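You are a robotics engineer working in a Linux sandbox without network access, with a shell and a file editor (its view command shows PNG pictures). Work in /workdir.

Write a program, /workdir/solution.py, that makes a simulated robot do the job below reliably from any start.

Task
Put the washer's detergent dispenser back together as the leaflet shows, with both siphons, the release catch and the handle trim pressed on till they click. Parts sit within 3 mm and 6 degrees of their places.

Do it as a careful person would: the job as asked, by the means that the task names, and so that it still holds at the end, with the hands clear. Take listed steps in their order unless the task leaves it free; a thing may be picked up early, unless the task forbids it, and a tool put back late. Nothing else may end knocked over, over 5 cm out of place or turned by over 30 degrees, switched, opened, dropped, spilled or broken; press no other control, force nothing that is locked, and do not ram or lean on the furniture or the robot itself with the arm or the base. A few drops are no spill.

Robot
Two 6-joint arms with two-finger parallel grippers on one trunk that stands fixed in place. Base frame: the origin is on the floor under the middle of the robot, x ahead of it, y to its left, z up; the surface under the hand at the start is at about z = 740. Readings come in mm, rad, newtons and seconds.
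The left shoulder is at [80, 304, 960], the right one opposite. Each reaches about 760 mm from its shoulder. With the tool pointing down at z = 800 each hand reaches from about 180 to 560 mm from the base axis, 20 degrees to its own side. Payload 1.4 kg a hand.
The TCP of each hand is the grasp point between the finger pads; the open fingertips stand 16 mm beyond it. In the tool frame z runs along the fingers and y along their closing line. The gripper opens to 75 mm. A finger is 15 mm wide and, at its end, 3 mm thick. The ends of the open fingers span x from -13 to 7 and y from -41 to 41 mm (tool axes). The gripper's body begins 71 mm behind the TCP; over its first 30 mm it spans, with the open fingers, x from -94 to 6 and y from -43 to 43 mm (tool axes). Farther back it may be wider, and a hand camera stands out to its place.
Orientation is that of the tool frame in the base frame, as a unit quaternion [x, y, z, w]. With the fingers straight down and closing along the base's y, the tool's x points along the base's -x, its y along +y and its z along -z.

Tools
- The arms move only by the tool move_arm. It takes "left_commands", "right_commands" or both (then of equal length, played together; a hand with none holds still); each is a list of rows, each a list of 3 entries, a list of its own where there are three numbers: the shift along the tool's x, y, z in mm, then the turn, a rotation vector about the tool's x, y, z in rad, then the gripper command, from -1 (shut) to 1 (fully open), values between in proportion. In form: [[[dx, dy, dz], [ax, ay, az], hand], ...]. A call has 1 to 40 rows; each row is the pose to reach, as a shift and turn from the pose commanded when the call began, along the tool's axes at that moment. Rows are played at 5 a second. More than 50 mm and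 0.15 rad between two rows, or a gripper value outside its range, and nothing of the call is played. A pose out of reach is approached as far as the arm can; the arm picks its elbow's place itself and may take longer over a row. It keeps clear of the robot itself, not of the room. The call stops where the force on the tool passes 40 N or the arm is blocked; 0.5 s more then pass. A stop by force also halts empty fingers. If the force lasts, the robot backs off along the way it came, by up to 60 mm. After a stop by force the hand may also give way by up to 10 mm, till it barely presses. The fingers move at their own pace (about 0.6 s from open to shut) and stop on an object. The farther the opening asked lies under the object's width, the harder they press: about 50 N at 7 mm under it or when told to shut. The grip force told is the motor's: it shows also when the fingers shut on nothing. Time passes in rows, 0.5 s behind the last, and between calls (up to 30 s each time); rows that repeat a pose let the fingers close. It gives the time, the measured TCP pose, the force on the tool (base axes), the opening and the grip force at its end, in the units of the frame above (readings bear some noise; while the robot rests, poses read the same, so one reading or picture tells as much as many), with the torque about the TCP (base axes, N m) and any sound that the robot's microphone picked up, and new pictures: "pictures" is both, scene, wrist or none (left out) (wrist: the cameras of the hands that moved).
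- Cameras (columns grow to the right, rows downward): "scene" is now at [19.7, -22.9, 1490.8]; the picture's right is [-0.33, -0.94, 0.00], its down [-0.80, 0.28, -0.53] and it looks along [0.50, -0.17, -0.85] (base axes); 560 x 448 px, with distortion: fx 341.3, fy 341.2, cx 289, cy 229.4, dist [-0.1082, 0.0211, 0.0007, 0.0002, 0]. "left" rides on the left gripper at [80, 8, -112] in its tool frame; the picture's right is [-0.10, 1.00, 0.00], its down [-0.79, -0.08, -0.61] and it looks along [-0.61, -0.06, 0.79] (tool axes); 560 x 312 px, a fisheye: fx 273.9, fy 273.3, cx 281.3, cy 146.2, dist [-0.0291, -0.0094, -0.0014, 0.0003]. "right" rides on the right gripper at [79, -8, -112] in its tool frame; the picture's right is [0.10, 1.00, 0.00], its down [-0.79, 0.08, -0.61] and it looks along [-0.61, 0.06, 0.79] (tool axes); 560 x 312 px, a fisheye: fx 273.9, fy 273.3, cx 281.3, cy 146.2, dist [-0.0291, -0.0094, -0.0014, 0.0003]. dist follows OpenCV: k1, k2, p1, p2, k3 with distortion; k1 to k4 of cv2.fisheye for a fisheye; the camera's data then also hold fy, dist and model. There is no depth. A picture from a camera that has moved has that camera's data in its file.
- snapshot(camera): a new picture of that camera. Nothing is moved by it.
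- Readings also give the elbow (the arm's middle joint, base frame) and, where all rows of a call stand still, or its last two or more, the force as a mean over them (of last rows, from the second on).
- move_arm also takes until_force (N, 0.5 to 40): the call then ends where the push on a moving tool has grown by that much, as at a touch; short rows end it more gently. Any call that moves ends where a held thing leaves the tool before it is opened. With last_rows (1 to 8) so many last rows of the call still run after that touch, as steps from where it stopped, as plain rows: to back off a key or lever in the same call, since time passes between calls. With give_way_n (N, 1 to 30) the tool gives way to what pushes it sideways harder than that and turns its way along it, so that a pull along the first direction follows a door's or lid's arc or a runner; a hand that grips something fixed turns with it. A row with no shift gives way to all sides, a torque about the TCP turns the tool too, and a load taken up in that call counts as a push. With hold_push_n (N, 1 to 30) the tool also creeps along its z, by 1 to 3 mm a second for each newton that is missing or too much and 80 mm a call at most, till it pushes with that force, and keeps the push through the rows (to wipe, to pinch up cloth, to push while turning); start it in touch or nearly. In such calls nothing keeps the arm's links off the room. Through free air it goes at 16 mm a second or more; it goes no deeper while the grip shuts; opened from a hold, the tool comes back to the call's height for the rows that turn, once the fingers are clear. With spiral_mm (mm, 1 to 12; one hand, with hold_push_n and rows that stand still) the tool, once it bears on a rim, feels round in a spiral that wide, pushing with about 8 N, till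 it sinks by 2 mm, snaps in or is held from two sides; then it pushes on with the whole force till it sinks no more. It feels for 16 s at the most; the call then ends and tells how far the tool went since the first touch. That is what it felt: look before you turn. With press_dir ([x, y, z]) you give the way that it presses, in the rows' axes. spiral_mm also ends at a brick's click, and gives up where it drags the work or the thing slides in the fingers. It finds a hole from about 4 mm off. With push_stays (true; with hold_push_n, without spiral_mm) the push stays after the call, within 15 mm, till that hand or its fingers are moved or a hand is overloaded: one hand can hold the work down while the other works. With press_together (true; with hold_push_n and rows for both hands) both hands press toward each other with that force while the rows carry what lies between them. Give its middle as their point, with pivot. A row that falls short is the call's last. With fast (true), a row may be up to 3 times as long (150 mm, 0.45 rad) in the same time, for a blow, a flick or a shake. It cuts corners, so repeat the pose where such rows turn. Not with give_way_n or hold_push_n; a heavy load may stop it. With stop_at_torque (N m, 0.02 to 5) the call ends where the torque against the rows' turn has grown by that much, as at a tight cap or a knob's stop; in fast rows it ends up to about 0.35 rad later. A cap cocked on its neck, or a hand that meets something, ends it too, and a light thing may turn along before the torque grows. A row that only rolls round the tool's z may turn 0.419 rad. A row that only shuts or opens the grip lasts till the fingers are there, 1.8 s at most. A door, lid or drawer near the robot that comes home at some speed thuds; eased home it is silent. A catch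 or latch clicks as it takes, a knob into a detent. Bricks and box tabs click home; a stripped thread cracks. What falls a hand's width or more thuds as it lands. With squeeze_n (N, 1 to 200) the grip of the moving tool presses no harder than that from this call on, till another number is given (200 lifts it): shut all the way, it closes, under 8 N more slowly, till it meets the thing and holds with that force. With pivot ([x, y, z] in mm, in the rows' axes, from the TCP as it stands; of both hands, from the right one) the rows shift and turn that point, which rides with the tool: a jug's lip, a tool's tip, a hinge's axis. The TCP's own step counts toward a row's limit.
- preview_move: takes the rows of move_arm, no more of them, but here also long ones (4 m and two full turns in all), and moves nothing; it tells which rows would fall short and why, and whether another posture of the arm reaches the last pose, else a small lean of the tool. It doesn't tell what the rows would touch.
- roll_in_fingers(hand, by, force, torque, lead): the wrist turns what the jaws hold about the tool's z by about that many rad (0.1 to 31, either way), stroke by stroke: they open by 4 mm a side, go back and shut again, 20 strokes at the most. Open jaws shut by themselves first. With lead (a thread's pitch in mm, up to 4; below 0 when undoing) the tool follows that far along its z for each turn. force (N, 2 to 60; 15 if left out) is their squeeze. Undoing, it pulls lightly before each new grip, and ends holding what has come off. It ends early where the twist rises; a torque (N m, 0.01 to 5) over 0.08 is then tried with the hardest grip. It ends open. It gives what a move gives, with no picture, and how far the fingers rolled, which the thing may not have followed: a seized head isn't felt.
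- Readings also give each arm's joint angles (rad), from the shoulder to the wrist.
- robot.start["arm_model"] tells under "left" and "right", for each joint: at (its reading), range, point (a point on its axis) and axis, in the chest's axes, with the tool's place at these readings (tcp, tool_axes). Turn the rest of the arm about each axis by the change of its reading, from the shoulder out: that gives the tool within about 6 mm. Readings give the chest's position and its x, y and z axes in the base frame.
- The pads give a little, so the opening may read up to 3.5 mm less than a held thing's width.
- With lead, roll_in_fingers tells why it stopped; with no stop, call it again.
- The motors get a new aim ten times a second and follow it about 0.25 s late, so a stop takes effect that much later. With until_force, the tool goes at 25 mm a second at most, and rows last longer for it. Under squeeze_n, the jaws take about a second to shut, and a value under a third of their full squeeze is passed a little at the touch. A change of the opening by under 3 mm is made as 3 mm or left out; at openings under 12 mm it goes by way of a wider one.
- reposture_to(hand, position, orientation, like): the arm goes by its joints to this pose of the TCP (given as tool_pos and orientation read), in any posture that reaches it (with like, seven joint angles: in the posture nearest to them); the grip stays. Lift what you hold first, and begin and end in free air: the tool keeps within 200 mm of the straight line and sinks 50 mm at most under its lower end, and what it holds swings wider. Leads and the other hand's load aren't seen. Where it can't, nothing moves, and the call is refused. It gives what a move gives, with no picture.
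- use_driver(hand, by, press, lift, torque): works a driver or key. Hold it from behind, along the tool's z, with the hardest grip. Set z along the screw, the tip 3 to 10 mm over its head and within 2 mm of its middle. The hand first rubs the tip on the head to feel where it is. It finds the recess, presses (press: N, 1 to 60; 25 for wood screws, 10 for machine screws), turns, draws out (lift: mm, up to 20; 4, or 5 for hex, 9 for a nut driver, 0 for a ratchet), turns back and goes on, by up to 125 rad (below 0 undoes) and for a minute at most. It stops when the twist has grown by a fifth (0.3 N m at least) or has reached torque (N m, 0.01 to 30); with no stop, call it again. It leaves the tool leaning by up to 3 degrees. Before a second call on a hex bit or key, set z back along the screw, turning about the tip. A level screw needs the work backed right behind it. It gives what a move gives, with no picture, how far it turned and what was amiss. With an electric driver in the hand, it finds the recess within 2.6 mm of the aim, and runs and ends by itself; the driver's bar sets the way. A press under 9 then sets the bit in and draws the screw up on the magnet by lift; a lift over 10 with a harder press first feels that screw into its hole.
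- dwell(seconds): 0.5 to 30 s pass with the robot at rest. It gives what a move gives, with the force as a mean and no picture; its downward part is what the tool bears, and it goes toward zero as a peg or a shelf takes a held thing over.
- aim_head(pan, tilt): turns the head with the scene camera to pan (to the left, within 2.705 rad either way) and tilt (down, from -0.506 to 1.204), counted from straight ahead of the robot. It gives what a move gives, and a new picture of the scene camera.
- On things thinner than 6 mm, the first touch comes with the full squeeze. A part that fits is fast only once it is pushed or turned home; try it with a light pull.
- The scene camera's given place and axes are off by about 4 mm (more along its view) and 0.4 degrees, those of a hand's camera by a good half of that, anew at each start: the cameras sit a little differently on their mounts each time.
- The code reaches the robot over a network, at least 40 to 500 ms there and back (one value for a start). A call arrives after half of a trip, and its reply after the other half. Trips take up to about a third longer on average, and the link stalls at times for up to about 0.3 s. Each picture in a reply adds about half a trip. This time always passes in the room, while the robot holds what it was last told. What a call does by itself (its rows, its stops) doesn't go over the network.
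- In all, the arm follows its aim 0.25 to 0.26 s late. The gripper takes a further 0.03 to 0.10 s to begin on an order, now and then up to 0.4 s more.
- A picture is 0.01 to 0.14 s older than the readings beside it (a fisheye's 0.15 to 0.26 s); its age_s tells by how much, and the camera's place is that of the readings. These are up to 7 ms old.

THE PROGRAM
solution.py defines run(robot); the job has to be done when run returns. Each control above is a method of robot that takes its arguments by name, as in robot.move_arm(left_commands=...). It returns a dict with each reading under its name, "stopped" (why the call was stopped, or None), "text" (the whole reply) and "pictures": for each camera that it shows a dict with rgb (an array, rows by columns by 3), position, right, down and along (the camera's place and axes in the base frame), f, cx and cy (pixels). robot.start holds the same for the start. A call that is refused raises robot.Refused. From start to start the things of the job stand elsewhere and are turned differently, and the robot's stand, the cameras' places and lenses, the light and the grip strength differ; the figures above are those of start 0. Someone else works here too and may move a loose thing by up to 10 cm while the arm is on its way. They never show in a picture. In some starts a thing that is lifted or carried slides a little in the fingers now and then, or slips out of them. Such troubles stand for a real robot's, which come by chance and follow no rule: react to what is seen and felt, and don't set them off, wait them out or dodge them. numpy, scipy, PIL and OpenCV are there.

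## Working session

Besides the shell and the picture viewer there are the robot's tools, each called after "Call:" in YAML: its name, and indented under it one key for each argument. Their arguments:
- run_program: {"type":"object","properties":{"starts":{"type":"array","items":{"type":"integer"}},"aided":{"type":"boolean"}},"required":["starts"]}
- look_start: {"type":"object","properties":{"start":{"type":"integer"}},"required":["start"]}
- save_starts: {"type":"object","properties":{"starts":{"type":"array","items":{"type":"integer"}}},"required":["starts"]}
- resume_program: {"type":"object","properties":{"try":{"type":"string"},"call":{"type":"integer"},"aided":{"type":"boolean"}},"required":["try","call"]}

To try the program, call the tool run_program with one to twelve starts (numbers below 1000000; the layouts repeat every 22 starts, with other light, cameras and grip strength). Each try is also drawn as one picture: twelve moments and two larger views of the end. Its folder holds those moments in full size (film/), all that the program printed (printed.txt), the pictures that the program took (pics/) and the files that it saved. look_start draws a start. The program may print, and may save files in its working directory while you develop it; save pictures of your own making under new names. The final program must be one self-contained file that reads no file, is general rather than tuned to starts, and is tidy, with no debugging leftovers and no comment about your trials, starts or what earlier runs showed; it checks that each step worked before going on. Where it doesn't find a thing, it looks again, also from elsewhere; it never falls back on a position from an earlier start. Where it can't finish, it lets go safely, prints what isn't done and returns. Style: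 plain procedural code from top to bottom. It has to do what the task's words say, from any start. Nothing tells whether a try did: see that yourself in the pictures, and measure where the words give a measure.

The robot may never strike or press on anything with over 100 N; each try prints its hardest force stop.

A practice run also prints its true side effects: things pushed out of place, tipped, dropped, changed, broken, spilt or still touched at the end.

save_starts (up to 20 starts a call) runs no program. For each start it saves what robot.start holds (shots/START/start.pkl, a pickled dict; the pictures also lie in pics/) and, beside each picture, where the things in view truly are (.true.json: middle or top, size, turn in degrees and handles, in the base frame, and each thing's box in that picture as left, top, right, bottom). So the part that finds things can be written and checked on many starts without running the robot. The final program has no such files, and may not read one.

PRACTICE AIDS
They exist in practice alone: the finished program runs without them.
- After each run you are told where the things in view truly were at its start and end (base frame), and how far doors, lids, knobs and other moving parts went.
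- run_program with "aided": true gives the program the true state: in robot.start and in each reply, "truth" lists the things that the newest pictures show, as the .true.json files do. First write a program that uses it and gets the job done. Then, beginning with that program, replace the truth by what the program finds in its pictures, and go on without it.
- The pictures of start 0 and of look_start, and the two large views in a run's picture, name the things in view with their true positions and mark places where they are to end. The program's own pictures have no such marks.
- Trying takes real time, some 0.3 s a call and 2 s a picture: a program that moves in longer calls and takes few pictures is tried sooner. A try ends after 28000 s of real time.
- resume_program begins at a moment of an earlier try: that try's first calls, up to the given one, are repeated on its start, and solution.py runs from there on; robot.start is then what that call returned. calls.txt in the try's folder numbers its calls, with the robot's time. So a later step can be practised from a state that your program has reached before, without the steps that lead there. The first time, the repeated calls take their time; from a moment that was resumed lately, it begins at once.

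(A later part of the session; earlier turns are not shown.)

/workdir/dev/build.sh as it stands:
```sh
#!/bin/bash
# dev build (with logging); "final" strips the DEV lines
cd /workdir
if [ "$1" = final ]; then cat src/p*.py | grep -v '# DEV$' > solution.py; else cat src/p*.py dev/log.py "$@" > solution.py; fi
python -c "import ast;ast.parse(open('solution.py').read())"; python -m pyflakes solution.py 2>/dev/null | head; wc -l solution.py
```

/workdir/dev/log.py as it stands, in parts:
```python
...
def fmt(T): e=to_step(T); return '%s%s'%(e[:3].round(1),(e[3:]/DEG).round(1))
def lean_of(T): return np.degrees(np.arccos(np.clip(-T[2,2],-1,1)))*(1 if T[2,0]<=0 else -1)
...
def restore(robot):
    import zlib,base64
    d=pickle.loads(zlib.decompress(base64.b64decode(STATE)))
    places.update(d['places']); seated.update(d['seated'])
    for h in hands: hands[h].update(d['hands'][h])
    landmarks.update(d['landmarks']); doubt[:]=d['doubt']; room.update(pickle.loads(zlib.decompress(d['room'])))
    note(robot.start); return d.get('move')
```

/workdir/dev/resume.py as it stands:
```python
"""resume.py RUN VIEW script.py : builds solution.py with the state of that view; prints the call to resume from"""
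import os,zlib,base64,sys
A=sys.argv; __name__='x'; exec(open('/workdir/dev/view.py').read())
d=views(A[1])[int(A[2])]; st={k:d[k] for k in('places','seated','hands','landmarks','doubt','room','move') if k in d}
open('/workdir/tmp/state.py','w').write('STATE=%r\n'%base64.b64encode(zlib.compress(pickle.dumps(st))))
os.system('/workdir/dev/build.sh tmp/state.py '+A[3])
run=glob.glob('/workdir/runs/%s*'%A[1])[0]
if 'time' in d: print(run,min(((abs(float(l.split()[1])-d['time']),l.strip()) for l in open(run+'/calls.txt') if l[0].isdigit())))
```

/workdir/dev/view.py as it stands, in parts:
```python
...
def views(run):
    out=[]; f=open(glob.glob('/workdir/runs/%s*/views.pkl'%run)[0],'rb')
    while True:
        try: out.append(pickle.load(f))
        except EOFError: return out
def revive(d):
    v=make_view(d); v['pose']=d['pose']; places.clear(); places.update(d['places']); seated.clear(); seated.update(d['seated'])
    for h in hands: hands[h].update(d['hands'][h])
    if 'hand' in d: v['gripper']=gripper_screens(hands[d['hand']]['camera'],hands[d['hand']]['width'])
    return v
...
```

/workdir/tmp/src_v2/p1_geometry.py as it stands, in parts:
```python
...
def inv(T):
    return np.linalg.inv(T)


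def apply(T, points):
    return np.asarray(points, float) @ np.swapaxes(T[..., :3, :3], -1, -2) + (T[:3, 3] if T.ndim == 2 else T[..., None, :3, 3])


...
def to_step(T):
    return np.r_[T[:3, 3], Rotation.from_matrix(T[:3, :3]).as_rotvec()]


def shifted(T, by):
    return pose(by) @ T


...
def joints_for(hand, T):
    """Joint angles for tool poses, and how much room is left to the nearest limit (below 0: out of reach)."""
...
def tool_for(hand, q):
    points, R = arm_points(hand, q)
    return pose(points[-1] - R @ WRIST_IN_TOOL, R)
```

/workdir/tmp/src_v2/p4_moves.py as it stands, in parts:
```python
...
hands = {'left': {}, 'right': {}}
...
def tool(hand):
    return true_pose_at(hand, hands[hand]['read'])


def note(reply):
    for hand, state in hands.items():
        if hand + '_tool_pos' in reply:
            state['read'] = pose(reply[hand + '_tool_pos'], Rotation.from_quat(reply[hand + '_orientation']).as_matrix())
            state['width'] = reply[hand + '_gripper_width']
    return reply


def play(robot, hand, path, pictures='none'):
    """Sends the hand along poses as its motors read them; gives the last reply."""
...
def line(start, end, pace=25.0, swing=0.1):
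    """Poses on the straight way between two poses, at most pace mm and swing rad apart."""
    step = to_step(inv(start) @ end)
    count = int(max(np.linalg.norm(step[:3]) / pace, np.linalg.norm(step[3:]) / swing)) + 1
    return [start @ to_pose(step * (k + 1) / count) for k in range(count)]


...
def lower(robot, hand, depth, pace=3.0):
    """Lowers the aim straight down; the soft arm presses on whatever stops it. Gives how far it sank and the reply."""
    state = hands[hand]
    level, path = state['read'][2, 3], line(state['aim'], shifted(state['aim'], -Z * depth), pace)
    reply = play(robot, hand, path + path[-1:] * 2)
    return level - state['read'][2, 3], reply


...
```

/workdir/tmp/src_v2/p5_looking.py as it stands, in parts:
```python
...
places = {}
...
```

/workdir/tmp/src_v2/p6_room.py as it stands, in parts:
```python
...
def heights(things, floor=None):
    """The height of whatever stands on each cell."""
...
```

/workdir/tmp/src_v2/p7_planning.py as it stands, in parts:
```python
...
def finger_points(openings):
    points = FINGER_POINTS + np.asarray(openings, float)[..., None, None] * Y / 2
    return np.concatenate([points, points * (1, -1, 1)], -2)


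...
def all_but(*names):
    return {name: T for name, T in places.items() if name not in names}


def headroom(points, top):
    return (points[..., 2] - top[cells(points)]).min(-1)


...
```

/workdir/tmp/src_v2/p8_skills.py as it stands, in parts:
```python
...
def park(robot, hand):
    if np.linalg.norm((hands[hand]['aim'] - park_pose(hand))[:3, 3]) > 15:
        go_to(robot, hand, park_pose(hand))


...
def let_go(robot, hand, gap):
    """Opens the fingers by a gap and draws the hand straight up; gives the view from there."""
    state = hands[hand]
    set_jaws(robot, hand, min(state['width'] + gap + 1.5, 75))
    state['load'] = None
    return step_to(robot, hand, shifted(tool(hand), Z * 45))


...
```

View /workdir/runs/022_start3/film.png

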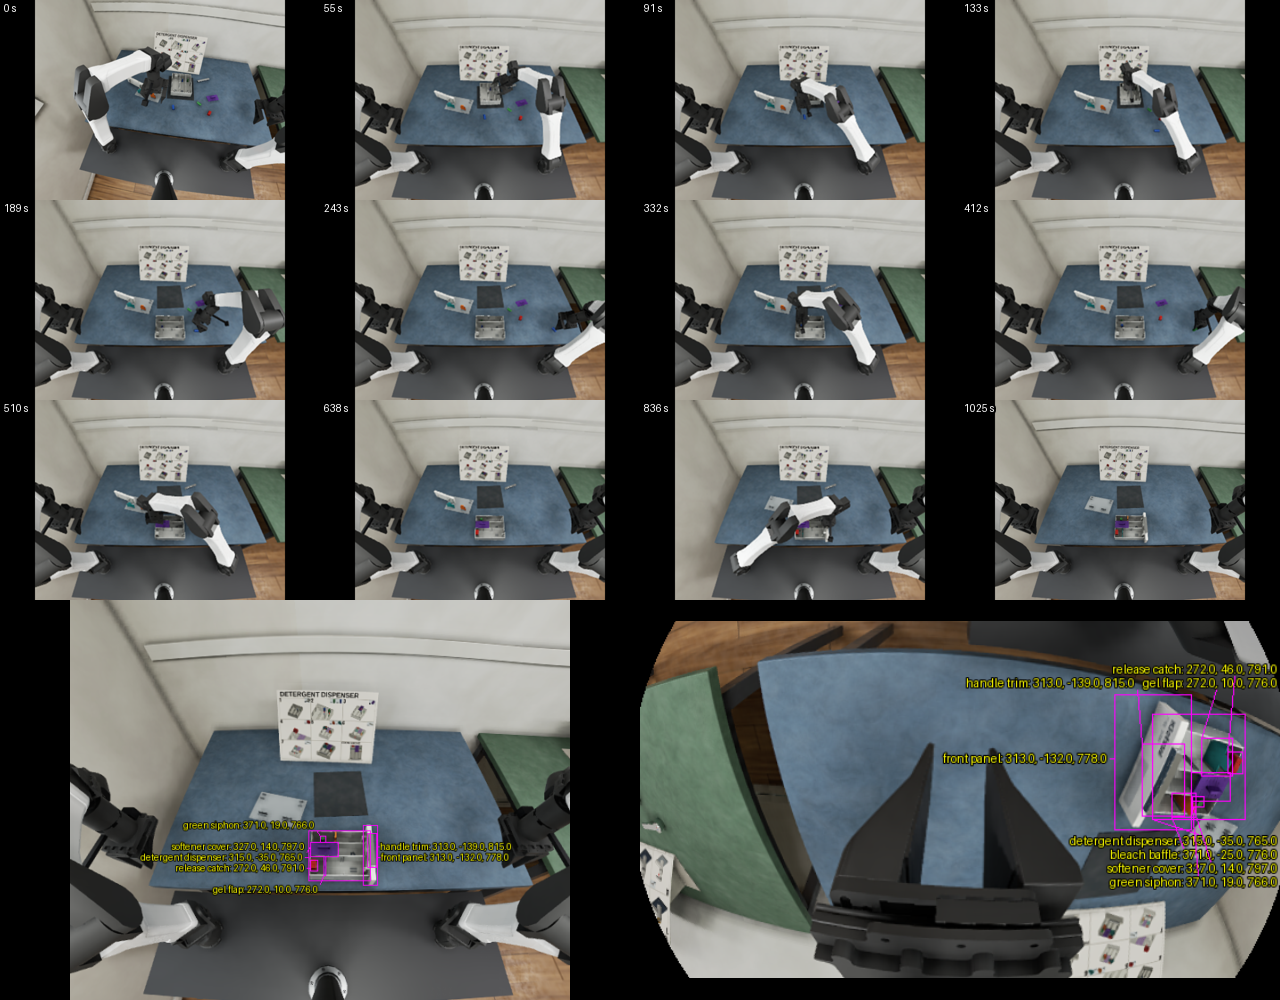

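```bash
cd /workdir && grep -v 'slid?' runs/022_start16/printed.txt | sed -n 151,265p | grep -v '  pick [01]' | cut -c1-140; python dev/view.py 022_start16 420 4 67,68,82:blue% 68:blue%! 85,86:blue% 27,34:disp
```

```text
#95 inspect green siphon right 0.91 [ 300.  -449.5  757.3] [-0.  0.  1.]
#96 mouth green siphon 35.0 0.04
plan green siphon 1.2 right w18+24 lean 0->0 skew 0 roll -22->51 m 0.96 0.78 to SEAT up [-0.  0.  1.] yaw 90 gap 9
#100   shut 16.9 [ 0.6  0.  -0.6][ 0. -0. -0.]
  lifted 0.80 16.9 [ 0.6 -0.1 -0.7][ 0.1  0.1 -0. ]
#101   ins 0.98 0.96 [ 1.9 -2.2 73.7] [ 0.5  0.7 -0.3] hand 16.9 [-0.  -0.1 -0.2][ 0.1  0.1 -0. ]
#102   ins 0.98 0.60 [ 1.5 -1.8 31.2] [0.4 0.2 0. ] hand 16.9 [-0.  -0.2 -0.1][ 0.1  0.  -0. ]
#103     can seat -0.7160649266369319 0.0001000351259836985
  ins 0.97 0.65 [ 0.8 -1.3 31.3] [ 0.2 -0.1  0.1] hand 16.9 [ 0.  -0.1 -0. ][ 0.  0. -0.]
#104   ins 0.98 0.72 [ 0.6 -0.3 32.1] [0.1 0.  0.2] hand 16.9 [ 0. -0. -0.][ 0. -0. -0.]
#105   felt [ 0.7 -0.4 16.9] entry 27.5
  ins 0.97 0.85 [-1.   0.2  4.1] [-0.  -0.1  0.3] hand 16.9 [-0.3 -0.1 -0.6][ 0.  -0.1 -0. ]
#106   press 0.3 [-1.1 -0.5  9.6] False
  press 0.4 [-1.1 -1.4 11.5] False
  press 1.0 [-2.6 -2.8 15.9] False
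  press 0.5 [-2.6 -3.7 19.1] False
   >> right hand out of reach, approached as far as the arm can: row 2 (row 2: the arm would meet the robot's body; short by 4.0 mm and 0.0 
  press 0.1 [-2.7 -4.3 20.1] False
   >> right hand out of reach, approached as far as the arm can: row 2 (row 2: the arm would meet the robot's body; short by 5.0 mm and 0.0 
  press 0.0 [-2.9 -3.6 20. ] False
   >> right hand out of reach, approached as far as the arm can: row 2 (row 2: the arm would meet the robot's body; short by 5.0 mm and 0.0 
  press 0.0 [-3.8 -4.  19.6] False
   >> right hand out of reach, approached as far as the arm can: row 2 (row 2: the arm would meet the robot's body; short by 5.0 mm and 0.0 
  press 0.0 [-2.6 -4.3 20.1] False
   >> right hand out of reach, approached as far as the arm can: row 2 (row 2: the arm would meet the robot's body; short by 5.0 mm and 0.0 
  press 0.0 [-3.5 -3.8 20. ] False
   >> right hand out of reach, approached as far as the arm can: row 2 (row 2: the arm would meet the robot's body; short by 5.0 mm and 0.0 
  press 0.0 [-2.5 -3.1 19.9] False
   >> right hand out of reach, approached as far as the arm can: row 1 (row 1: the arm would meet the robot's body; short by 6.0 mm and 0.0 
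  home? green siphon 0.90 [1.4 0.  0.1][ 0.  0. -0.]
#107 SEATED green siphon clicked False
inspect softener cover right 1.00 [ 342.8 -267.1  753.2] [-0.  0.  1.]
#108 plan softener cover 0.1 right w6+24 lean 0->0 skew 0 roll 100->-34 m 0.30 0.60 to SEAT up [0. 0. 1.] yaw -89 gap 9
#109 inspect softener cover right 1.00 [ 316.4 -254.9  753.4] [ 0. -0.  1.]
#110 plan softener cover 0.1 right w6+24 lean 0->0 skew 0 roll -54->-34 m 0.76 0.60 to SEAT up [0. 0. 1.] yaw -89 gap 9
#111 inspect softener cover right 1.00 [ 293.2 -252.5  754. ] [0. 0. 1.]
#112 plan softener cover 0.1 right w6+24 lean 0->0 skew 0 roll -50->-34 m 0.67 0.60 to SEAT up [-0. -0.  1.] yaw 90 gap 9
#113 inspect softener cover right 0.99 [ 268.6 -251.7  754. ] [0. 0. 1.]
#114 plan softener cover 0.1 right w6+24 lean 0->0 skew 0 roll -49->-34 m 0.57 0.60 to SEAT up [-0. -0.  1.] yaw 90 gap 9
#115 inspect softener cover right 1.00 [ 243.9 -250.7  754.5] [0. 0. 1.]
#116 plan softener cover 0.1 right w6+24 lean 0->0 skew 0 roll -48->-34 m 0.48 0.60 to SEAT up [-0. -0.  1.] yaw 90 gap 9
#117 inspect softener cover right 0.96 [ 219.8 -250.   755. ] [ 0. -0.  1.]
#118 plan softener cover 0.8 right w6+24 lean -10->-10 skew 0 roll -37->-31 m 0.55 0.32 to SEAT up [-0. -0.  1.] yaw 90 gap 9
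   >> right hand out of reach, approached as far as the arm can: row 24 (row 24: the arm would meet the robot's body; short by 14.0 mm and 0
#123   shut 4.9 [-2.3  0.   1.8][ 0.  -0.7  0. ]
  lifted 0.84 4.9 [-2.4 -0.1  0.7][-0.3 -0.9 -0.2]
#124   ins 0.88 0.97 [ 1.5 -2.5 33.5] [-0.1 -0.5 -0.6] hand 4.9 [ 0.  -0.1 -0.8][-0.1 -0.  -0.1]
#125   ins 0.93 0.93 [ 1.7 -1.8 12.6] [-0.3  0.1  0.4] hand 4.9 [ 0.  -0.1 -0.8][-0.1  0.2 -0.3]
#126   ins 0.93 0.94 [1.1 0.9 8.6] [-0.4 -0.2 -0.1] hand 4.9 [ 0.1 -0.1 -0.8][-0.   0.1 -0.2]
#127   ins 0.86 0.95 [-0.2 -0.3 10.3] [ 0.1 -0.3  0. ] hand 4.9 [ 0.  -0.1 -0.8][-0.   0.1 -0.2]
#128   felt [-0.6 -1.   2.2] entry 6
  ins 0.91 0.97 [ 0.1  1.2 10. ] [0.  0.6 0.3] hand 4.9 [ 0.  -0.1  0.5][-0.1 -0.1  0. ]
#129   ins 0.92 0.91 [-0.8 -0.4 12.9] [ 0.   0.1 -0.3] hand 4.9 [ 0.1 -0.1  0.6][-0.1 -0.1  0. ]
#130   ins 0.95 0.96 [-0.2  0.  10.1] [-0.   0.2  0.1] hand 4.9 [ 0.  -0.   0.5][-0.1 -0.1 -0.1]
#131   felt [-0.2  3.1  4.9] entry 6
  ins 0.93 0.93 [1.2 5.  5.3] [-1.1 -0.1  0.2] hand 4.9 [ 0.  -0.1  0.4][-0.1 -0.2  0. ]
#132   ins 0.95 0.95 [-0.6 -4.8 14. ] [ 1.7 -0.3 -0.4] hand 4.9 [-0.  -0.1  0.4][-0.2 -0.1  0. ]
#133   ins 0.92 0.96 [1.6 1.3 9.3] [ 0.2  0.6 -0. ] hand 4.9 [ 0.  -0.1  0.4][-0.2  0.  -0. ]
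#134   ins 0.92 0.93 [-0.6  0.  10.6] [ 0.1  0.5 -0.2] hand 4.9 [ 0.  -0.1  0.5][-0.2 -0.1  0. ]
#135   felt [-0.6  5.3  4. ] entry 6
  ins 0.96 0.98 [-0.1  6.6  5. ] [-1.2  0.3 -0.1] hand 4.9 [ 0.  -0.1  0.5][-0.1 -0.  -0. ]
#136   ins 0.98 0.94 [-1.3 -7.6 14. ] [ 1.6 -0.6  0.2] hand 4.9 [-0.  -0.1  0.4][-0.2 -0.1  0.1]
#137   ins 0.98 0.98 [ 1.4 -4.1 11.4] [ 0.4 -0.2 -0. ] hand 4.9 [ 0.  -0.1  0.5][-0.2 -0.1 -0.1]
#138   ins 0.95 0.94 [-0.1 -1.8  9.8] [0.1 0.3 0.1] hand 4.9 [ 0.  -0.1  0.5][-0.2 -0.1 -0. ]
#139   felt [0.8 3.1 3.9] entry 6
  ins 0.94 0.94 [-1.4 -0.5  7.4] [-0.2 -0.4 -0.1] hand 4.9 [ 0.1 -0.1  0.5][-0.2 -0.1 -0. ]
#140   ins 0.95 0.94 [-0.8 -3.9 11.1] [ 0.8 -0.2 -0.1] hand 4.9 [-0.  -0.1  0.4][-0.2 -0.1 -0. ]
#141   ins 0.99 0.98 [ 0.2 -2.4 11.9] [ 0.3 -0.2 -0.1] hand 4.9 [ 0.  -0.1  0.4][-0.2 -0.1  0. ]
#142   ins 0.94 0.95 [-0.9  0.3 10.1] [-0.   0.2 -0. ] hand 4.9 [ 0.  -0.1  0.5][-0.1  0.   0. ]
#143   felt [-0.3  4.8  4. ] entry 6
  ins 0.92 0.98 [-3.6 -0.5  7.3] [-0.1  0.1  0. ] hand 4.9 [ 0.1 -0.1  0.5][-0.1  0.1  0. ]
#144   ins 0.96 0.98 [ 1.4 -2.2 11.8] [ 0.7  0.1 -0. ] hand 4.9 [ 0.  -0.1  0.5][-0.2 -0.  -0. ]
#145   ins 0.86 0.91 [ 2.7 -0.2 10.9] [0.4 0.3 0. ] hand 4.9 [ 0.  -0.   0.6][-0.2 -0.  -0.1]
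#146   ins 0.92 0.89 [ 1.8 -0.5  9.6] [-0.1 -0.2  0. ] hand 4.9 [ 0.1 -0.2  0.1][ 0.1  0.1 -0.1]
#147   felt [1.1 1.4 5.1] entry 6
  ins 0.92 0.87 [1.2 2.7 5.6] [-0.8  0.   0.1] hand 4.9 [ 0.  -0.3  0. ][ 0.1  0.1 -0. ]
#148   ins 0.94 0.99 [ 0.3  0.3 12.2] [ 0.6  0.4 -0.4] hand 4.9 [ 0.  -0.1  0.4][-0.2 -0.   0. ]
#149   ins 0.97 0.98 [1.2 2.8 8.9] [ 0.3  0.3 -0. ] hand 4.9 [ 0.  -0.1  0.5][-0.2  0.  -0. ]
#150   ins 0.94 0.97 [ 0.2  2.6 12.2] [ 0.1 -0.   0.1] hand 4.9 [ 0.  -0.1  0.4][-0.1  0.  -0. ]
#151   felt [0.3 6.7 4.3] entry 6
  ins 0.97 0.98 [0.9 5.6 5.3] [-0.5  0.2  0. ] hand 4.9 [ 0.  -0.1  0.4][-0.2  0.  -0. ]
#152   ins 0.98 0.88 [-3.5 -7.4 15.1] [ 1.1 -0.5 -0.1] hand 4.9 [-0.  -0.1  0.4][-0.2  0.   0.1]
#153   ins 0.94 0.94 [ 0.3 -3.6  9.6] [ 0.4  0.4 -0.1] hand 4.9 [ 0.  -0.1  0.5][-0.2 -0.   0. ]
#154   felt [-0.5 -4.8  4.9] entry 6
PUT BACK softener cover
  over spot 0.87 4.9 [-0.1 -0.1  0.3][-0.3 -0.2 -0. ]
#155   down [1.4 0.2 4.8][-0.  0. -0.]
#156 inspect release catch right 0.98 [ 467.  -327.5  751.1] [ 0. -0.  1.]
#157 plan release catch 1.1 right w19+24 lean 0->0 skew 0 roll 44->37 m 0.72 0.58 to SEAT up [0. 0. 1.] yaw -88 gap 9
#160   shut 17.9 [ 0.1  0.  -0.5][ 0.  -0.2  0. ]
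  lifted 0.98 17.9 [ 0.  -0.2 -0.6][ 0.  -0.3 -0.1]
#161   ins 0.93 0.97 [ 2.   1.7 35.9] [ 0.3 -0.  -0. ] hand 17.9 [-0.1 -0.1 -0.1][-0.  -0.1 -0.1]
#162   ins 0.97 0.97 [-0.6 -0.1 17.8] [0.2 0.2 0.2] hand 17.9 [-0.1 -0.2 -0.1][ 0.1 -0.  -0.1]
#163   ins 0.96 0.75 [ 1.5 -0.6 12.1] [-0.1 -0.   0.3] hand 17.9 [-0.1 -0.3 -0.1][ 0.1 -0.1 -0.1]
#164   ins 0.95 0.78 [ 0.8 -0.8 13.3] [-0.2 -0.1  0.3] hand 17.9 [-0.1 -0.2 -0. ][ 0.  -0.1 -0.1]
#165   ins 0.94 0.95 [ 0.9  0.  12.5] [ 0.1 -0.1 -0.1] hand 17.9 [-0.1 -0.3  0. ][ 0.1 -0.  -0.1]
#166   felt [-0.1 -0.6  1.3] entry 9
  ins 0.93 0.77 [-0.3 -0.8  1.4] [-0.2  0.1 -0.1] hand 17.9 [-0.1 -0.2 -0.1][ 0.  -0.1 -0.1]
```

View /workdir/tmp/v.png

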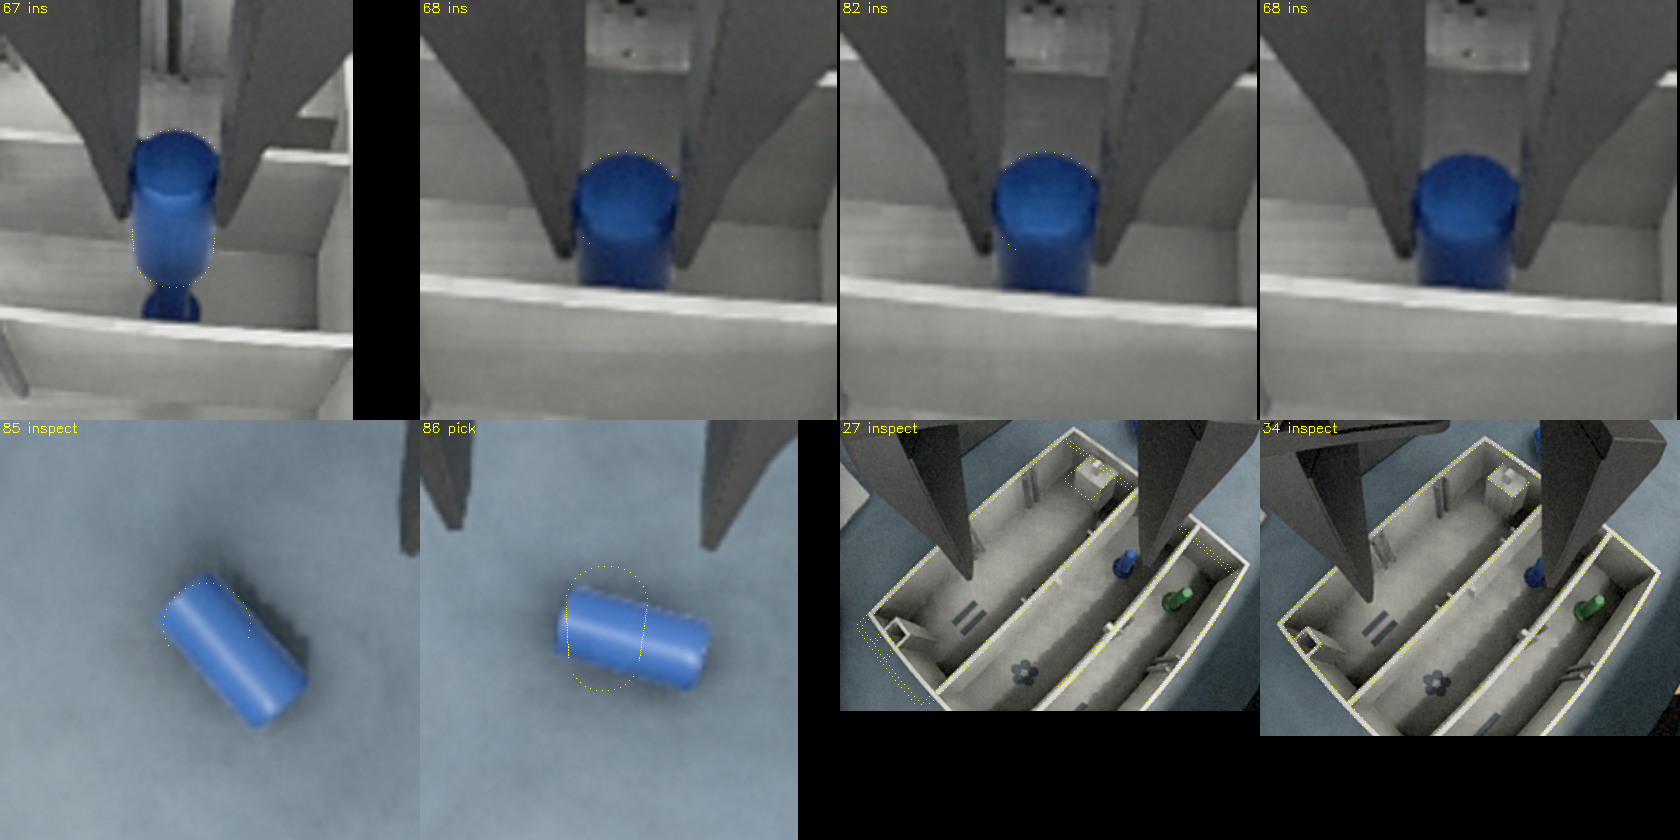

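```bash
cd /workdir && for s in 24 3 7 16; do echo "== $s"; grep -E 'felt|SEATED|PUT BACK|heard|tight|home\?|stopped|>> ' runs/022_start$s/printed.txt | grep -v 'meet the robot' | sed -E 's/^#[0-9]+ +//; s/ entry [0-9.]+//; s/ +/ /g; s/>> heard: //; s/t=[0-9]+//' | cut -c1-70 | tr '\n' '|' | sed 's/SEATED \([a-z ]*\) clicked \([A-Za-z]*\)|/=> \1 \2\n/g'; done; sed -n '/#108/,/#111/p' runs/022_start16/printed.txt | cut -c1-150
```

```text
== 24
felt [-0.8 -0.7 20.7]|PUT BACK blue siphon|felt [ 0.3 -0.5 21.3]| home? blue siphon 0.38 [0. 0. 0.][0. 0. 0.]|=> blue siphon False
PUT BACK green siphon|felt [-0.2 -0.9 14.9]| home? green siphon 0.72 [-0. -0.2 0.1][ 0. 0. -0.]|=> green siphon False
felt [-0.7 0.6 -1.8]|home? softener cover 0.91 [ 0.7 -0.3 -0.2][-0.1 0. 0. ]|=> softener cover False
felt [-1.1 1.3 7.2]|felt [-0.2 0.8 8.6]|felt [-0.6 -1.6 2.2]| snap [-3.9 -2.3 20.6] | home? release catch 0.81 [ 0.3 -1.1 0. ][0. 0. 1.6]|=> release catch True
felt [-0.5 0.2 36. ]|home? gel flap 0.88 [1.5 0.1 0.4][-0.1 0. 0. ]|=> gel flap False
felt [-0.2 0.1 40.1]|home? bleach baffle 0.67 [-0.5 0.1 -0.1][ 0. -0. -0.2]|=> bleach baffle False
tight route 48.05875740716067|felt [ 0.6 -0.9 20.5]|felt [ 0.9 -0.3 14.8]|home? front panel 0.93 [ 0.7 3.5 -0. ][-0.2 0.1 0.4]|=> front panel False
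felt [ 0. -0.5 3.8]|felt [ 2. -0.2 6.3]|felt [ 1.5 -2.6 6.3]|felt [-1.9 0.3 6.4]|felt [1.4 0.7 1.1]|snap [-3.1 1.6 16.8] | home? handle trim 0.66 [ 0.2 0.6 -0.1][-0. 0. 0.1]|=> handle trim True
== 3
felt [ 0.2 0.4 17.6]| home? blue siphon 0.60 [-1.1 0.1 0.1][-0.1 -0. -0. ]|=> blue siphon False
felt [ 0.6 0.5 17.6]| home? green siphon 0.70 [-0.1 -1.3 0.1][ 0. -0. -0.]|=> green siphon False
felt [-0.2 0.1 -0.2]|home? softener cover 0.89 [-0.6 -0.7 -0. ][ 0. -0. -0.3]|=> softener cover False
felt [ 1.2 1. 10.3]|felt [0.7 0.2 9. ]|felt [-0.8 0.7 9.2]|felt [2.3 2.5 8.7]|felt [-0.1 -1. 2.3]| snap [-1.1 -2.4 17.3] | home? release catch 0.90 [ 0.4 -0.4 -0. ][ 0. -0. -1.3]|=> release catch True
felt [-0.3 0.5 39.3]|home? gel flap 0.93 [ 0.2 -0.6 0.1][ 0.1 0. -0.3]|=> gel flap False
felt [-0.1 0. 37. ]|home? bleach baffle 0.98 [ 0.7 -0.6 0.1][0. 0. 0.1]|=> bleach baffle False
felt [-0.6 -2.7 19. ]| felt [ 3.6 -4.2 22.6]| felt [ 2.1 -3.5 22. ]| felt [ 1.7 -0.2 13.4]|home? front panel 0.84 [ 0.4 -0.9 -0.1][ 0. -0. 0.2]|=> front panel False
felt [0.3 1.1 6.5]|felt [0.7 0.8 7.3]|felt [-0.5 -0.5 1.5]| snap [-0.7 -1.2 17.8] | home? handle trim 0.50 [ 0.2 -0.1 0. ][-0. -0. -0.1]|=> handle trim True
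== 7
felt [-0.3 0.6 20.2]| snap [-2.8 -1.7 19.9] | home? blue siphon 0.56 [-0.8 -0.5 -0. ][-0. -0. 0.]|=> blue siphon True
felt [ 0.7 0.2 21.4]| snap [-4.8 -1.7 20.9] | home? green siphon 0.64 [-0.6 -0.4 -0. ][0. 0. 0.]|=> green siphon True
felt [ 0.4 0.9 -1.2]|home? softener cover 0.96 [-0.8 0.5 -0.3][ 0. -0.1 0.3]|=> softener cover False
felt [-0.5 0.1 2. ]| home? release catch 0.88 [0.5 0. 0. ][ 0. -0. -1.1]|=> release catch False
felt [-2.1 0. 40.2]|PUT BACK gel flap|felt [ 0.9 -0.7 37.6]|home? gel flap 0.84 [-0.4 0.2 0.1][-0.1 -0. 0.2]|=> gel flap False
felt [-1.4 -0.3 36.6]|home? bleach baffle 0.88 [ 0.5 -0. 0.3][-0. 0. -1.3]|=> bleach baffle False
felt [-0. 0.3 14.9]|home? front panel 0.80 [ 0. -1.3 -0.2][ 0. 0. -0.1]|=> front panel False
felt [-1. -0.7 8.5]|felt [ 2. 0.4 10.6]|felt [ 1.9 0.5 10.1]|felt [-3.7 -0.7 10.2]|felt [ 0.6 1.6 10.2]|felt [ 1.4 -0.2 10.4]|felt [ 3.8 0.5 10.3]|felt [-2.6 1.9 4.2]|PUT BACK handle trim|felt [-0.6 0.9 7.4]|felt [-0.6 1. 7. ]|felt [0.2 2.5 1. ]|snap [-1.5 -1.3 15.9] | home? handle trim 0.57 [ 2.1 -0.2 0.4][0. 0. 0.3]|=> handle trim True
== 16
felt [ 0.5 0.2 20. ]|PUT BACK blue siphon| >> right hand out of reach, approached as far as the arm can: row 31 |>> right hand out of reach, approached as far as the arm can: row 1 (r| >> right hand out of reach, approached as far as the arm can: row 4 (| >> right hand out of reach, approached as far as the arm can: row 5 (|felt [ 0.5 0.1 20.8]|PUT BACK blue siphon|tight route -440.26324081187613|tight route -418.22948796695584|felt [ 0.7 -0.4 16.9]| home? green siphon 0.90 [1.4 0. 0.1][ 0. 0. -0.]|=> green siphon False
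felt [-0.6 -1. 2.2]|felt [-0.2 3.1 4.9]|felt [-0.6 5.3 4. ]|felt [0.8 3.1 3.9]|felt [-0.3 4.8 4. ]|felt [1.1 1.4 5.1]|felt [0.3 6.7 4.3]|felt [-0.5 -4.8 4.9]|PUT BACK softener cover|felt [-0.1 -0.6 1.3]| snap [-2. -1.6 19.7] | home? release catch 0.84 [ 0.6 -0.2 0. ][-0. -0. 0.8]|=> release catch True
felt [ 0.3 0.4 40. ]|home? gel flap 0.91 [-0.6 0.5 0.1][ 0. -0. 0.]|=> gel flap False
felt [ 0.7 0.3 39.8]|home? bleach baffle 0.98 [ 0.1 0.5 -0.1][-0. 0. -0.2]|=> bleach baffle False
felt [ 0.9 0.1 14.5]|home? front panel 0.97 [ 0.4 0.2 -0.1][-0. 0. 0.]|=> front panel False
felt [-0.3 0.2 0.1]|snap [ 0.5 -0.1 8.2] | home? handle trim 0.53 [0. 0. 0.][ 0. 0. -0.4]|=> handle trim True
#108 plan softener cover 0.1 right w6+24 lean 0->0 skew 0 roll 100->-34 m 0.30 0.60 to SEAT up [0. 0. 1.] yaw -89 gap 9
  pick 0.34 [ 1.   1.9 12.5][-0.2  0.3  0.4] anchor [0. 0. 0.]
#109 inspect softener cover right 1.00 [ 316.4 -254.9  753.4] [ 0. -0.  1.]
#110 plan softener cover 0.1 right w6+24 lean 0->0 skew 0 roll -54->-34 m 0.76 0.60 to SEAT up [0. 0. 1.] yaw -89 gap 9
  pick 0.26 [-3.5 -0.1 12.6][ 0.1 -0.6 -0.2] anchor [0. 0. 0.]
#111 inspect softener cover right 1.00 [ 293.2 -252.5  754. ] [0. 0. 1.]
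```

```bash
cd /workdir && python dev/view.py 022_start16 560 3 108,109,110,111,112,113:cover*
```

```text
(no output)
```

View /workdir/tmp/v.png

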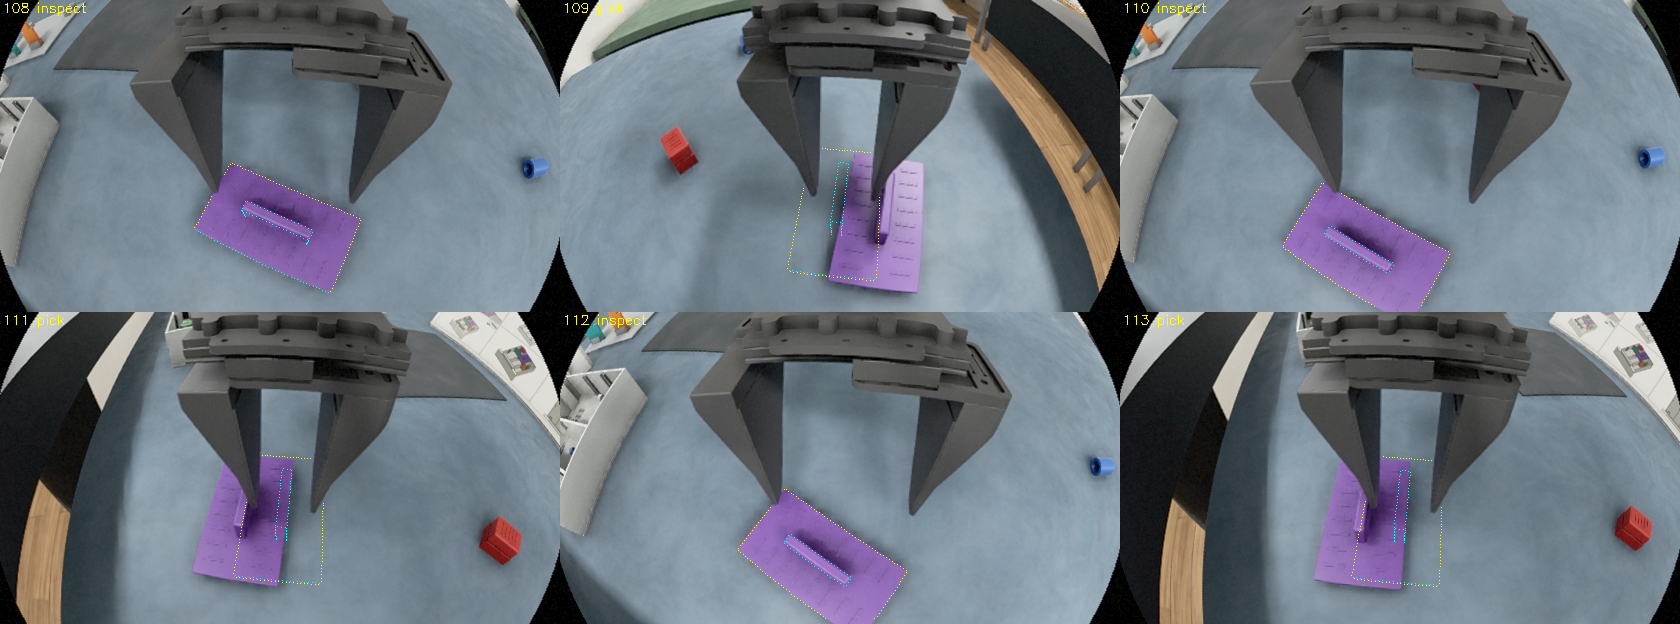

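```bash
cd /workdir && for s in 24 3 7; do echo "== $s"; grep -E 'press|SEATED|PUT BACK' runs/022_start$s/printed.txt | sed -E 's/^#[0-9]+ +//; s/ +/ /g; s/press //; s/False//' | tr '\n' '|' | sed 's/\(SEATED [a-z ]*\)/\1\n/g' | grep '\['; done; grep -m2 'meet the robot' runs/022_start16/printed.txt; grep -B6 'PUT BACK' runs/022_start24/printed.txt | cut -c1-130;  grep -B3 'PUT BACK gel' runs/022_start7/printed.txt | cut -c1-130; head -5 runs/022_start16/calls.txt; ls runs/022_start16
```

```text
== 24
PUT BACK blue siphon|0.5 [-1.9 0. 9.2] | 1.1 [-2.8 0.3 10.5] | 1.0 [-3.5 0.4 15.4] | 0.7 [-4.9 0.3 17.5] | 0.8 [-6.2 0.5 20.6] | 1.1 [-6. -0.1 22.3] | 1.2 [-7.5 -0.3 26.2] | 1.6 [-8.9 -0.3 29.9] | 4.2 [-7.3 -0.9 29.9] | 1.6 [-9.6 0.1 34.1] |SEATED blue siphon clicked 
|PUT BACK green siphon|0.7 [-1.7 0.6 7.5] | 0.7 [ 0.3 -0.1 10.3] | 0.9 [-3.3 -0.1 12.1] | 0.1 [-2.8 -0.3 15.6] | 1.1 [-6.4 -0.9 18.3] | 1.4 [-7.3 0.6 22.8] | 1.0 [-9.4 -1.2 25.7] | 1.4 [-9. -1. 28.6] | 3.2 [-9.6 -1.2 30.1] | 2.5 [-9.2 -0.1 33.4] |SEATED green siphon clicked 
|0.2 [2.7 0. 5.5] | 1.0 [-0.5 -1.6 7.5] | 1.0 [ 0.1 -1. 10.5] | 0.6 [-2.3 -1.3 13. ] | 0.9 [-2.4 -2.3 15.5] | 0.7 [-2.5 -2.2 15.9] | 1.0 [-3.9 -2.3 20.6] True|SEATED release catch clicked 
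| 1.5 [-3.1 1.6 16.8] True|SEATED handle trim clicked 
== 3
0.7 [-1.3 -0.9 5.8] | 0.3 [-0.5 -0.5 9.2] | 0.3 [-2.9 -2.9 12.3] | 0.5 [-3.7 -4.5 14.9] | 0.4 [-3.2 -3.2 17.5] | 0.4 [-3.8 -3.7 21. ] | 0.5 [-4.7 -4.6 22.6] | 0.4 [-5.4 -7.1 25.3] | 0.7 [-6.4 -7.1 29.7] | 3.6 [-5.9 -6.8 31.4] |SEATED blue siphon clicked 
|0.4 [-0.6 -0.6 4.2] | 0.5 [-0.5 0. 8.4] | 0.4 [-1. -1.1 10.6] | 0.5 [-3.3 -2.5 11.7] | 0.4 [-0.1 -1.3 15.2] | 0.5 [-2.1 -2.5 17.8] | 0.5 [-3.8 -4.3 18.8] | 0.4 [-3.7 -3.3 21.4] | 0.6 [-5.7 -5.3 24.5] | 0.3 [-5.1 -4.9 27.5] |SEATED green siphon clicked 
|0.5 [ 1.1 -0.5 6.9] | 0.4 [ 1.2 2. 10.5] | 0.5 [ 0.6 0.1 12.5] | 0.5 [ 0.4 -0.7 15.1] | 1.3 [-1.1 -2.4 17.3] True|SEATED release catch clicked 
|0.4 [ 0.7 -0.8 13.3] | 1.4 [-0.7 -1.2 17.8] True|SEATED handle trim clicked 
== 7
0.2 [-0.6 0. 5.7] | 0.2 [-0.4 1.1 11.8] | 0.1 [-1.3 0.7 14.4] | 0.1 [-1.9 -0.6 18. ] | 0.4 [-2.8 -1.7 19.9] True|SEATED blue siphon clicked 
True|0.1 [-0.2 -0.2 10.2] | 0.0 [-1.3 0. 13.4] | 0.0 [-2.7 -1.5 17. ] | 1.2 [-4.8 -1.7 20.9] True|SEATED green siphon clicked 
|0.5 [-0.3 -0.9 5.4] | 0.5 [-0.8 0.2 8.7] | 0.3 [ 1.1 -2.1 10.7] | 0.3 [-1.3 0.9 11.6] | 0.4 [-2.1 2.3 12.9] | 0.3 [-1.5 0.3 15.7] | 0.4 [-2.3 1.6 17.2] | 0.5 [-3.6 1.8 19.6] | 0.4 [-4.4 2.2 21.6] | 0.6 [-4.8 2.7 23.5] |SEATED release catch clicked 
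|PUT BACK handle trim| 1.1 [-1.5 -1.3 15.9] True|SEATED handle trim clicked 
   >> right hand out of reach, approached as far as the arm can: row 2 (row 2: the arm would meet the robot's body; short by 4.0 mm and 0.0 rad) [-2.7 -4.3 20.1] t=680
   >> right hand out of reach, approached as far as the arm can: row 2 (row 2: the arm would meet the robot's body; short by 5.0 mm and 0.0 rad) [-2.9 -3.6 20. ] t=680
#25   ins 0.98 0.82 [-0.   1.  31.8] [ 0.2 -0.  -0.1] hand 16.6 [ 0.   0.1 -0.1][-0.1  0.   0. ]
#26   ins 0.98 0.70 [-0.1 -1.6 29.5] [-0.  -0.1 -0.1] hand 16.6 [ 0.   0.1 -0.1][-0.1  0.   0. ]
#27   ins 0.97 0.76 [-0.4 -0.3 32.3] [ 0.1 -0.  -0.2] hand 16.6 [-0.   0.1 -0.1][-0.1 -0.   0. ]
#28   felt [-0.8 -0.7 20.7] entry 27.5
    slid? 0.35 0.76 [1.4 0.2 3.7][ -0.  -29.3  -0. ]
  ins 0.96 0.76 [-18.8   0.4   4.9] [ 0.7 29.1  0. ] hand 16.6 [0. 0. 0.][-0. -0. -0.]
#29 PUT BACK blue siphon
--
#72   pick 0.91 [ 1.3  1.1 -0.4][-0.3 -0.  -0.5] anchor [-2.7 -2.1  0.7]
#73   shut 16.6 [ 1.3  0.  -0.6][ 0. -0.  0.]
  lifted 0.97 16.6 [ 1.2  0.  -0.9][-0. -0.  0.]
#74   ins 0.98 0.88 [-3.3  1.8 58.9] [-0.1 -0.8  0.6] hand 16.6 [-0.1 -0.  -0.3][ 0. -0. -0.]
#75   ins 0.97 0.89 [ 0.2  1.3 29.7] [-0.1  0.  -0.1] hand 16.6 [-0.  -0.  -0.2][-0.  -0.1  0. ]
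#76     can seat -3.039531389101171 0.030502855374626842
PUT BACK green siphon
#114   ins 0.93 0.81 [-1.9 -0.8 47.6] [ 0.2 -0.4  0.1] hand 3.0 [0.3 0.1 0.6][-0.1  0.2  0.2]
#115   felt [-2.1  0.  40.2] entry 47
  ins 0.95 0.63 [-0.3  0.1 10.6] [0.1 0.4 0.2] hand 3.0 [ 0.  -0.1  0. ][-0. -0.  0.]
#116 PUT BACK gel flap
1 1.8 s move_arm
2 6.2 s move_arm
3 7.3 s aim_head
4 45.7 s move_arm
5 54.6 s move_arm
calls.txt
film
film.png
pics
printed.txt
solution.py
views.pkl
```

```bash
cd /workdir && cat > tmp/t7.py <<'E'
import sys; A=sys.argv; __name__='x'; exec(open('/workdir/dev/view.py').read())
for run in A[1:]:
  V=views(run); print(run)
  for i,d in enumerate(V):
    if 'hand' not in d: continue
    nxt=V[i+1]['tag'] if i+1<len(V) else ''
    if d['tag']=='home' or nxt=='home':
        n=d['move']['name']
        if 'siph' not in n and 'catch' not in n: continue
        v=revive(d); tr={t['name']:t for t in d['truth']}; h=d['hand']
        T=inv(places['dispenser'])@tool(h)
        s='' if d['tag']=='home' else 'tip %s closing %d lean %d clear %.1f'%(apply(T,(0,0,16)).round(1),np.degrees(np.arctan2(T[1,1],T[0,1])),lean_of(T),headroom(apply(tool(h),finger_points(hands[h]['width'])),heights(all_but(n))))
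        print(' ',i,d['tag'],n,[tr.get(k,{}).get('foot_top_z') for k in (n,'detergent dispenser')],tr.get(n,{}).get('tilt'),s)
E
python tmp/t7.py 022_start24 022_start3 022_start7 022_start16
```

```text
022_start24
  52 ins blue siphon [[756.0, 792.0], [740.0, 795.0]] 2 tip [ 8.8 52.2 31. ] closing 90 lean -1 clear -126.1
  53 home blue siphon [[752.0, 787.0], [740.0, 795.0]] 1 
  88 ins green siphon [[756.0, 792.0], [742.0, 794.0]] 1 tip [51.7 56.1 31.2] closing -90 lean 10 clear -126.4
  89 home green siphon [[752.0, 787.0], [740.0, 795.0]] 1 
  122 ins release catch [[784.0, 807.0], [743.0, 793.0]] 1 tip [-44.3  80.8  53.8] closing 89 lean -1 clear -104.3
  123 home release catch [[784.0, 807.0], [740.0, 795.0]] 1 
022_start3
  59 ins blue siphon [[749.0, 784.0], [740.0, 790.0]] 1 tip [10.  52.1 32.7] closing 90 lean 0 clear -128.9
  60 home blue siphon [[748.0, 783.0], [740.0, 790.0]] 0 
  80 ins green siphon [[749.0, 784.0], [740.0, 790.0]] 1 tip [54.8 56.3 35.2] closing 89 lean 0 clear -125.8
  81 home green siphon [[748.0, 783.0], [740.0, 790.0]] 0 
  120 ins release catch [[781.0, 803.0], [740.0, 790.0]] 0 tip [-44.2  81.2  57.1] closing 89 lean 0 clear -103.5
  121 home release catch [[780.0, 802.0], [740.0, 790.0]] 0 
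022_start7
  49 ins blue siphon [[748.0, 783.0], [740.0, 790.0]] 1 tip [11.1 52.  33.3] closing -89 lean 0 clear -125.6
  50 home blue siphon [[747.0, 782.0], [740.0, 790.0]] 0 
  69 ins green siphon [[748.0, 783.0], [740.0, 790.0]] 1 tip [56.4 56.3 29.9] closing -89 lean 9 clear -130.6
  70 home green siphon [[747.0, 782.0], [740.0, 790.0]] 0 
  104 ins release catch [[783.0, 805.0], [740.0, 790.0]] 1 tip [-44.1  83.2  46.4] closing 179 lean 9 clear -114.6
  105 home release catch [[781.0, 803.0], [740.0, 790.0]] 0 
022_start16
  106 ins green siphon [[753.0, 788.0], [740.0, 790.0]] 1 tip [53.9 56.  36.8] closing -89 lean 0 clear -121.7
  107 home green siphon [[748.0, 783.0], [740.0, 790.0]] 0 
  167 ins release catch [[781.0, 803.0], [740.0, 790.0]] 0 tip [-44.5  81.1  55.8] closing -90 lean 0 clear -104.6
  168 home release catch [[780.0, 802.0], [740.0, 790.0]] 0 
```

```bash
cd /workdir
cat > dev/y1.py <<'E'
def jac(hand, q, point):
    T0 = tool_for(hand, q); out = []
    for n in np.eye(6) * 1e-5:
        T = tool_for(hand, q + n)
        out.append(np.r_[(apply(T, point) - apply(T0, point)) / 1e3, T0[:3, :3] @ to_step(inv(T0) @ T)[3:]] / 1e-5)
    return np.array(out).T
def run(robot):
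    move = restore(robot); hand = move['hand']; st = hands[hand]; base = st['aim']; q0 = joints_for(hand, base)[0]
    rng = np.random.default_rng(0); D = []; TT = []
    for k in range(14):
        dq = jac(hand, q0, np.zeros(3))[:3].T @ (0, 0, -rng.uniform(4, 12)) / np.array([80, 80, 80, 20, 10, 10]) + rng.normal(0, 1, 6) * (0.01, 0.005, 0.005, 0.02, 0.02, 0.03)
        T = tool_for(hand, q0 + dq); r = play(robot, hand, line(st['aim'], T, 6) + [T] * 4)
        q = joints_for(hand, st['read'])[0]; tau = -jac(hand, q, np.zeros(3)).T @ np.r_[r[hand + '_force'], r[hand + '_ft_torque']]
        D.append(q0 + dq - q); TT.append(tau)
    D, TT = np.array(D), np.array(TT); K = []
    for j in range(6):
        c = np.polyfit(D[:, j], TT[:, j], 1); K.append(c[0]); print(j, 'K %.1f off %.2f rms %.3f range %.2f' % (c[0], c[1], np.std(TT[:, j] - np.polyval(c, D[:, j])), np.ptp(TT[:, j])))
    K = np.array(K); play(robot, hand, line(st['aim'], base, 6) + [base] * 2)
    q1 = joints_for(hand, st['read'])[0]; z0 = st['read'][2, 3]; st['clicked'] = False
    for F in range(4, 37, 3):
        T = tool_for(hand, q1 + jac(hand, q1, inv(st['read'])[:3, :3] @ (0, 0, -10))[:3].T @ (0, 0, -F) / K)
        r = play(robot, hand, line(st['aim'], T, 4) + [T] * 2)
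        print(F, np.array(r[hand + '_force']), r[hand + '_ft_torque'], '%.1f' % (st['read'][2, 3] - z0), fmt(inv(base) @ T))
        if st['clicked'] or r['stopped']: break
    play(robot, hand, line(st['aim'], base, 8) + [base]); lower(robot, hand, -5); let_go(robot, hand, 9)
    print('aim-read', fmt(inv(st['read']) @ st['aim']))
    st['aim'] = shifted(st['aim'], -Z * 30); play(robot, hand, [shifted(st['aim'], Z * 10)] * 3); print('desynced', fmt(inv(st['read']) @ st['aim']))
    T = shifted(st['read'], Z * 4)
    r = note(robot.reposture_to(hand=hand, position=T[:3, 3].tolist(), orientation=Rotation.from_matrix(T[:3, :3]).as_quat().tolist())); st['aim'] = T
    print(r['time'] - NOW[0], r['text'][-200:], 'resynced', fmt(inv(st['read']) @ st['aim']))
    park(robot, hand); print('parked', fmt(inv(st['read']) @ st['aim']))
E
python dev/resume.py 022_start3 59 dev/y1.py
```

```text
1629 solution.py
/workdir/runs/022_start3 (0.0, '95 330.1 s move_arm')
```

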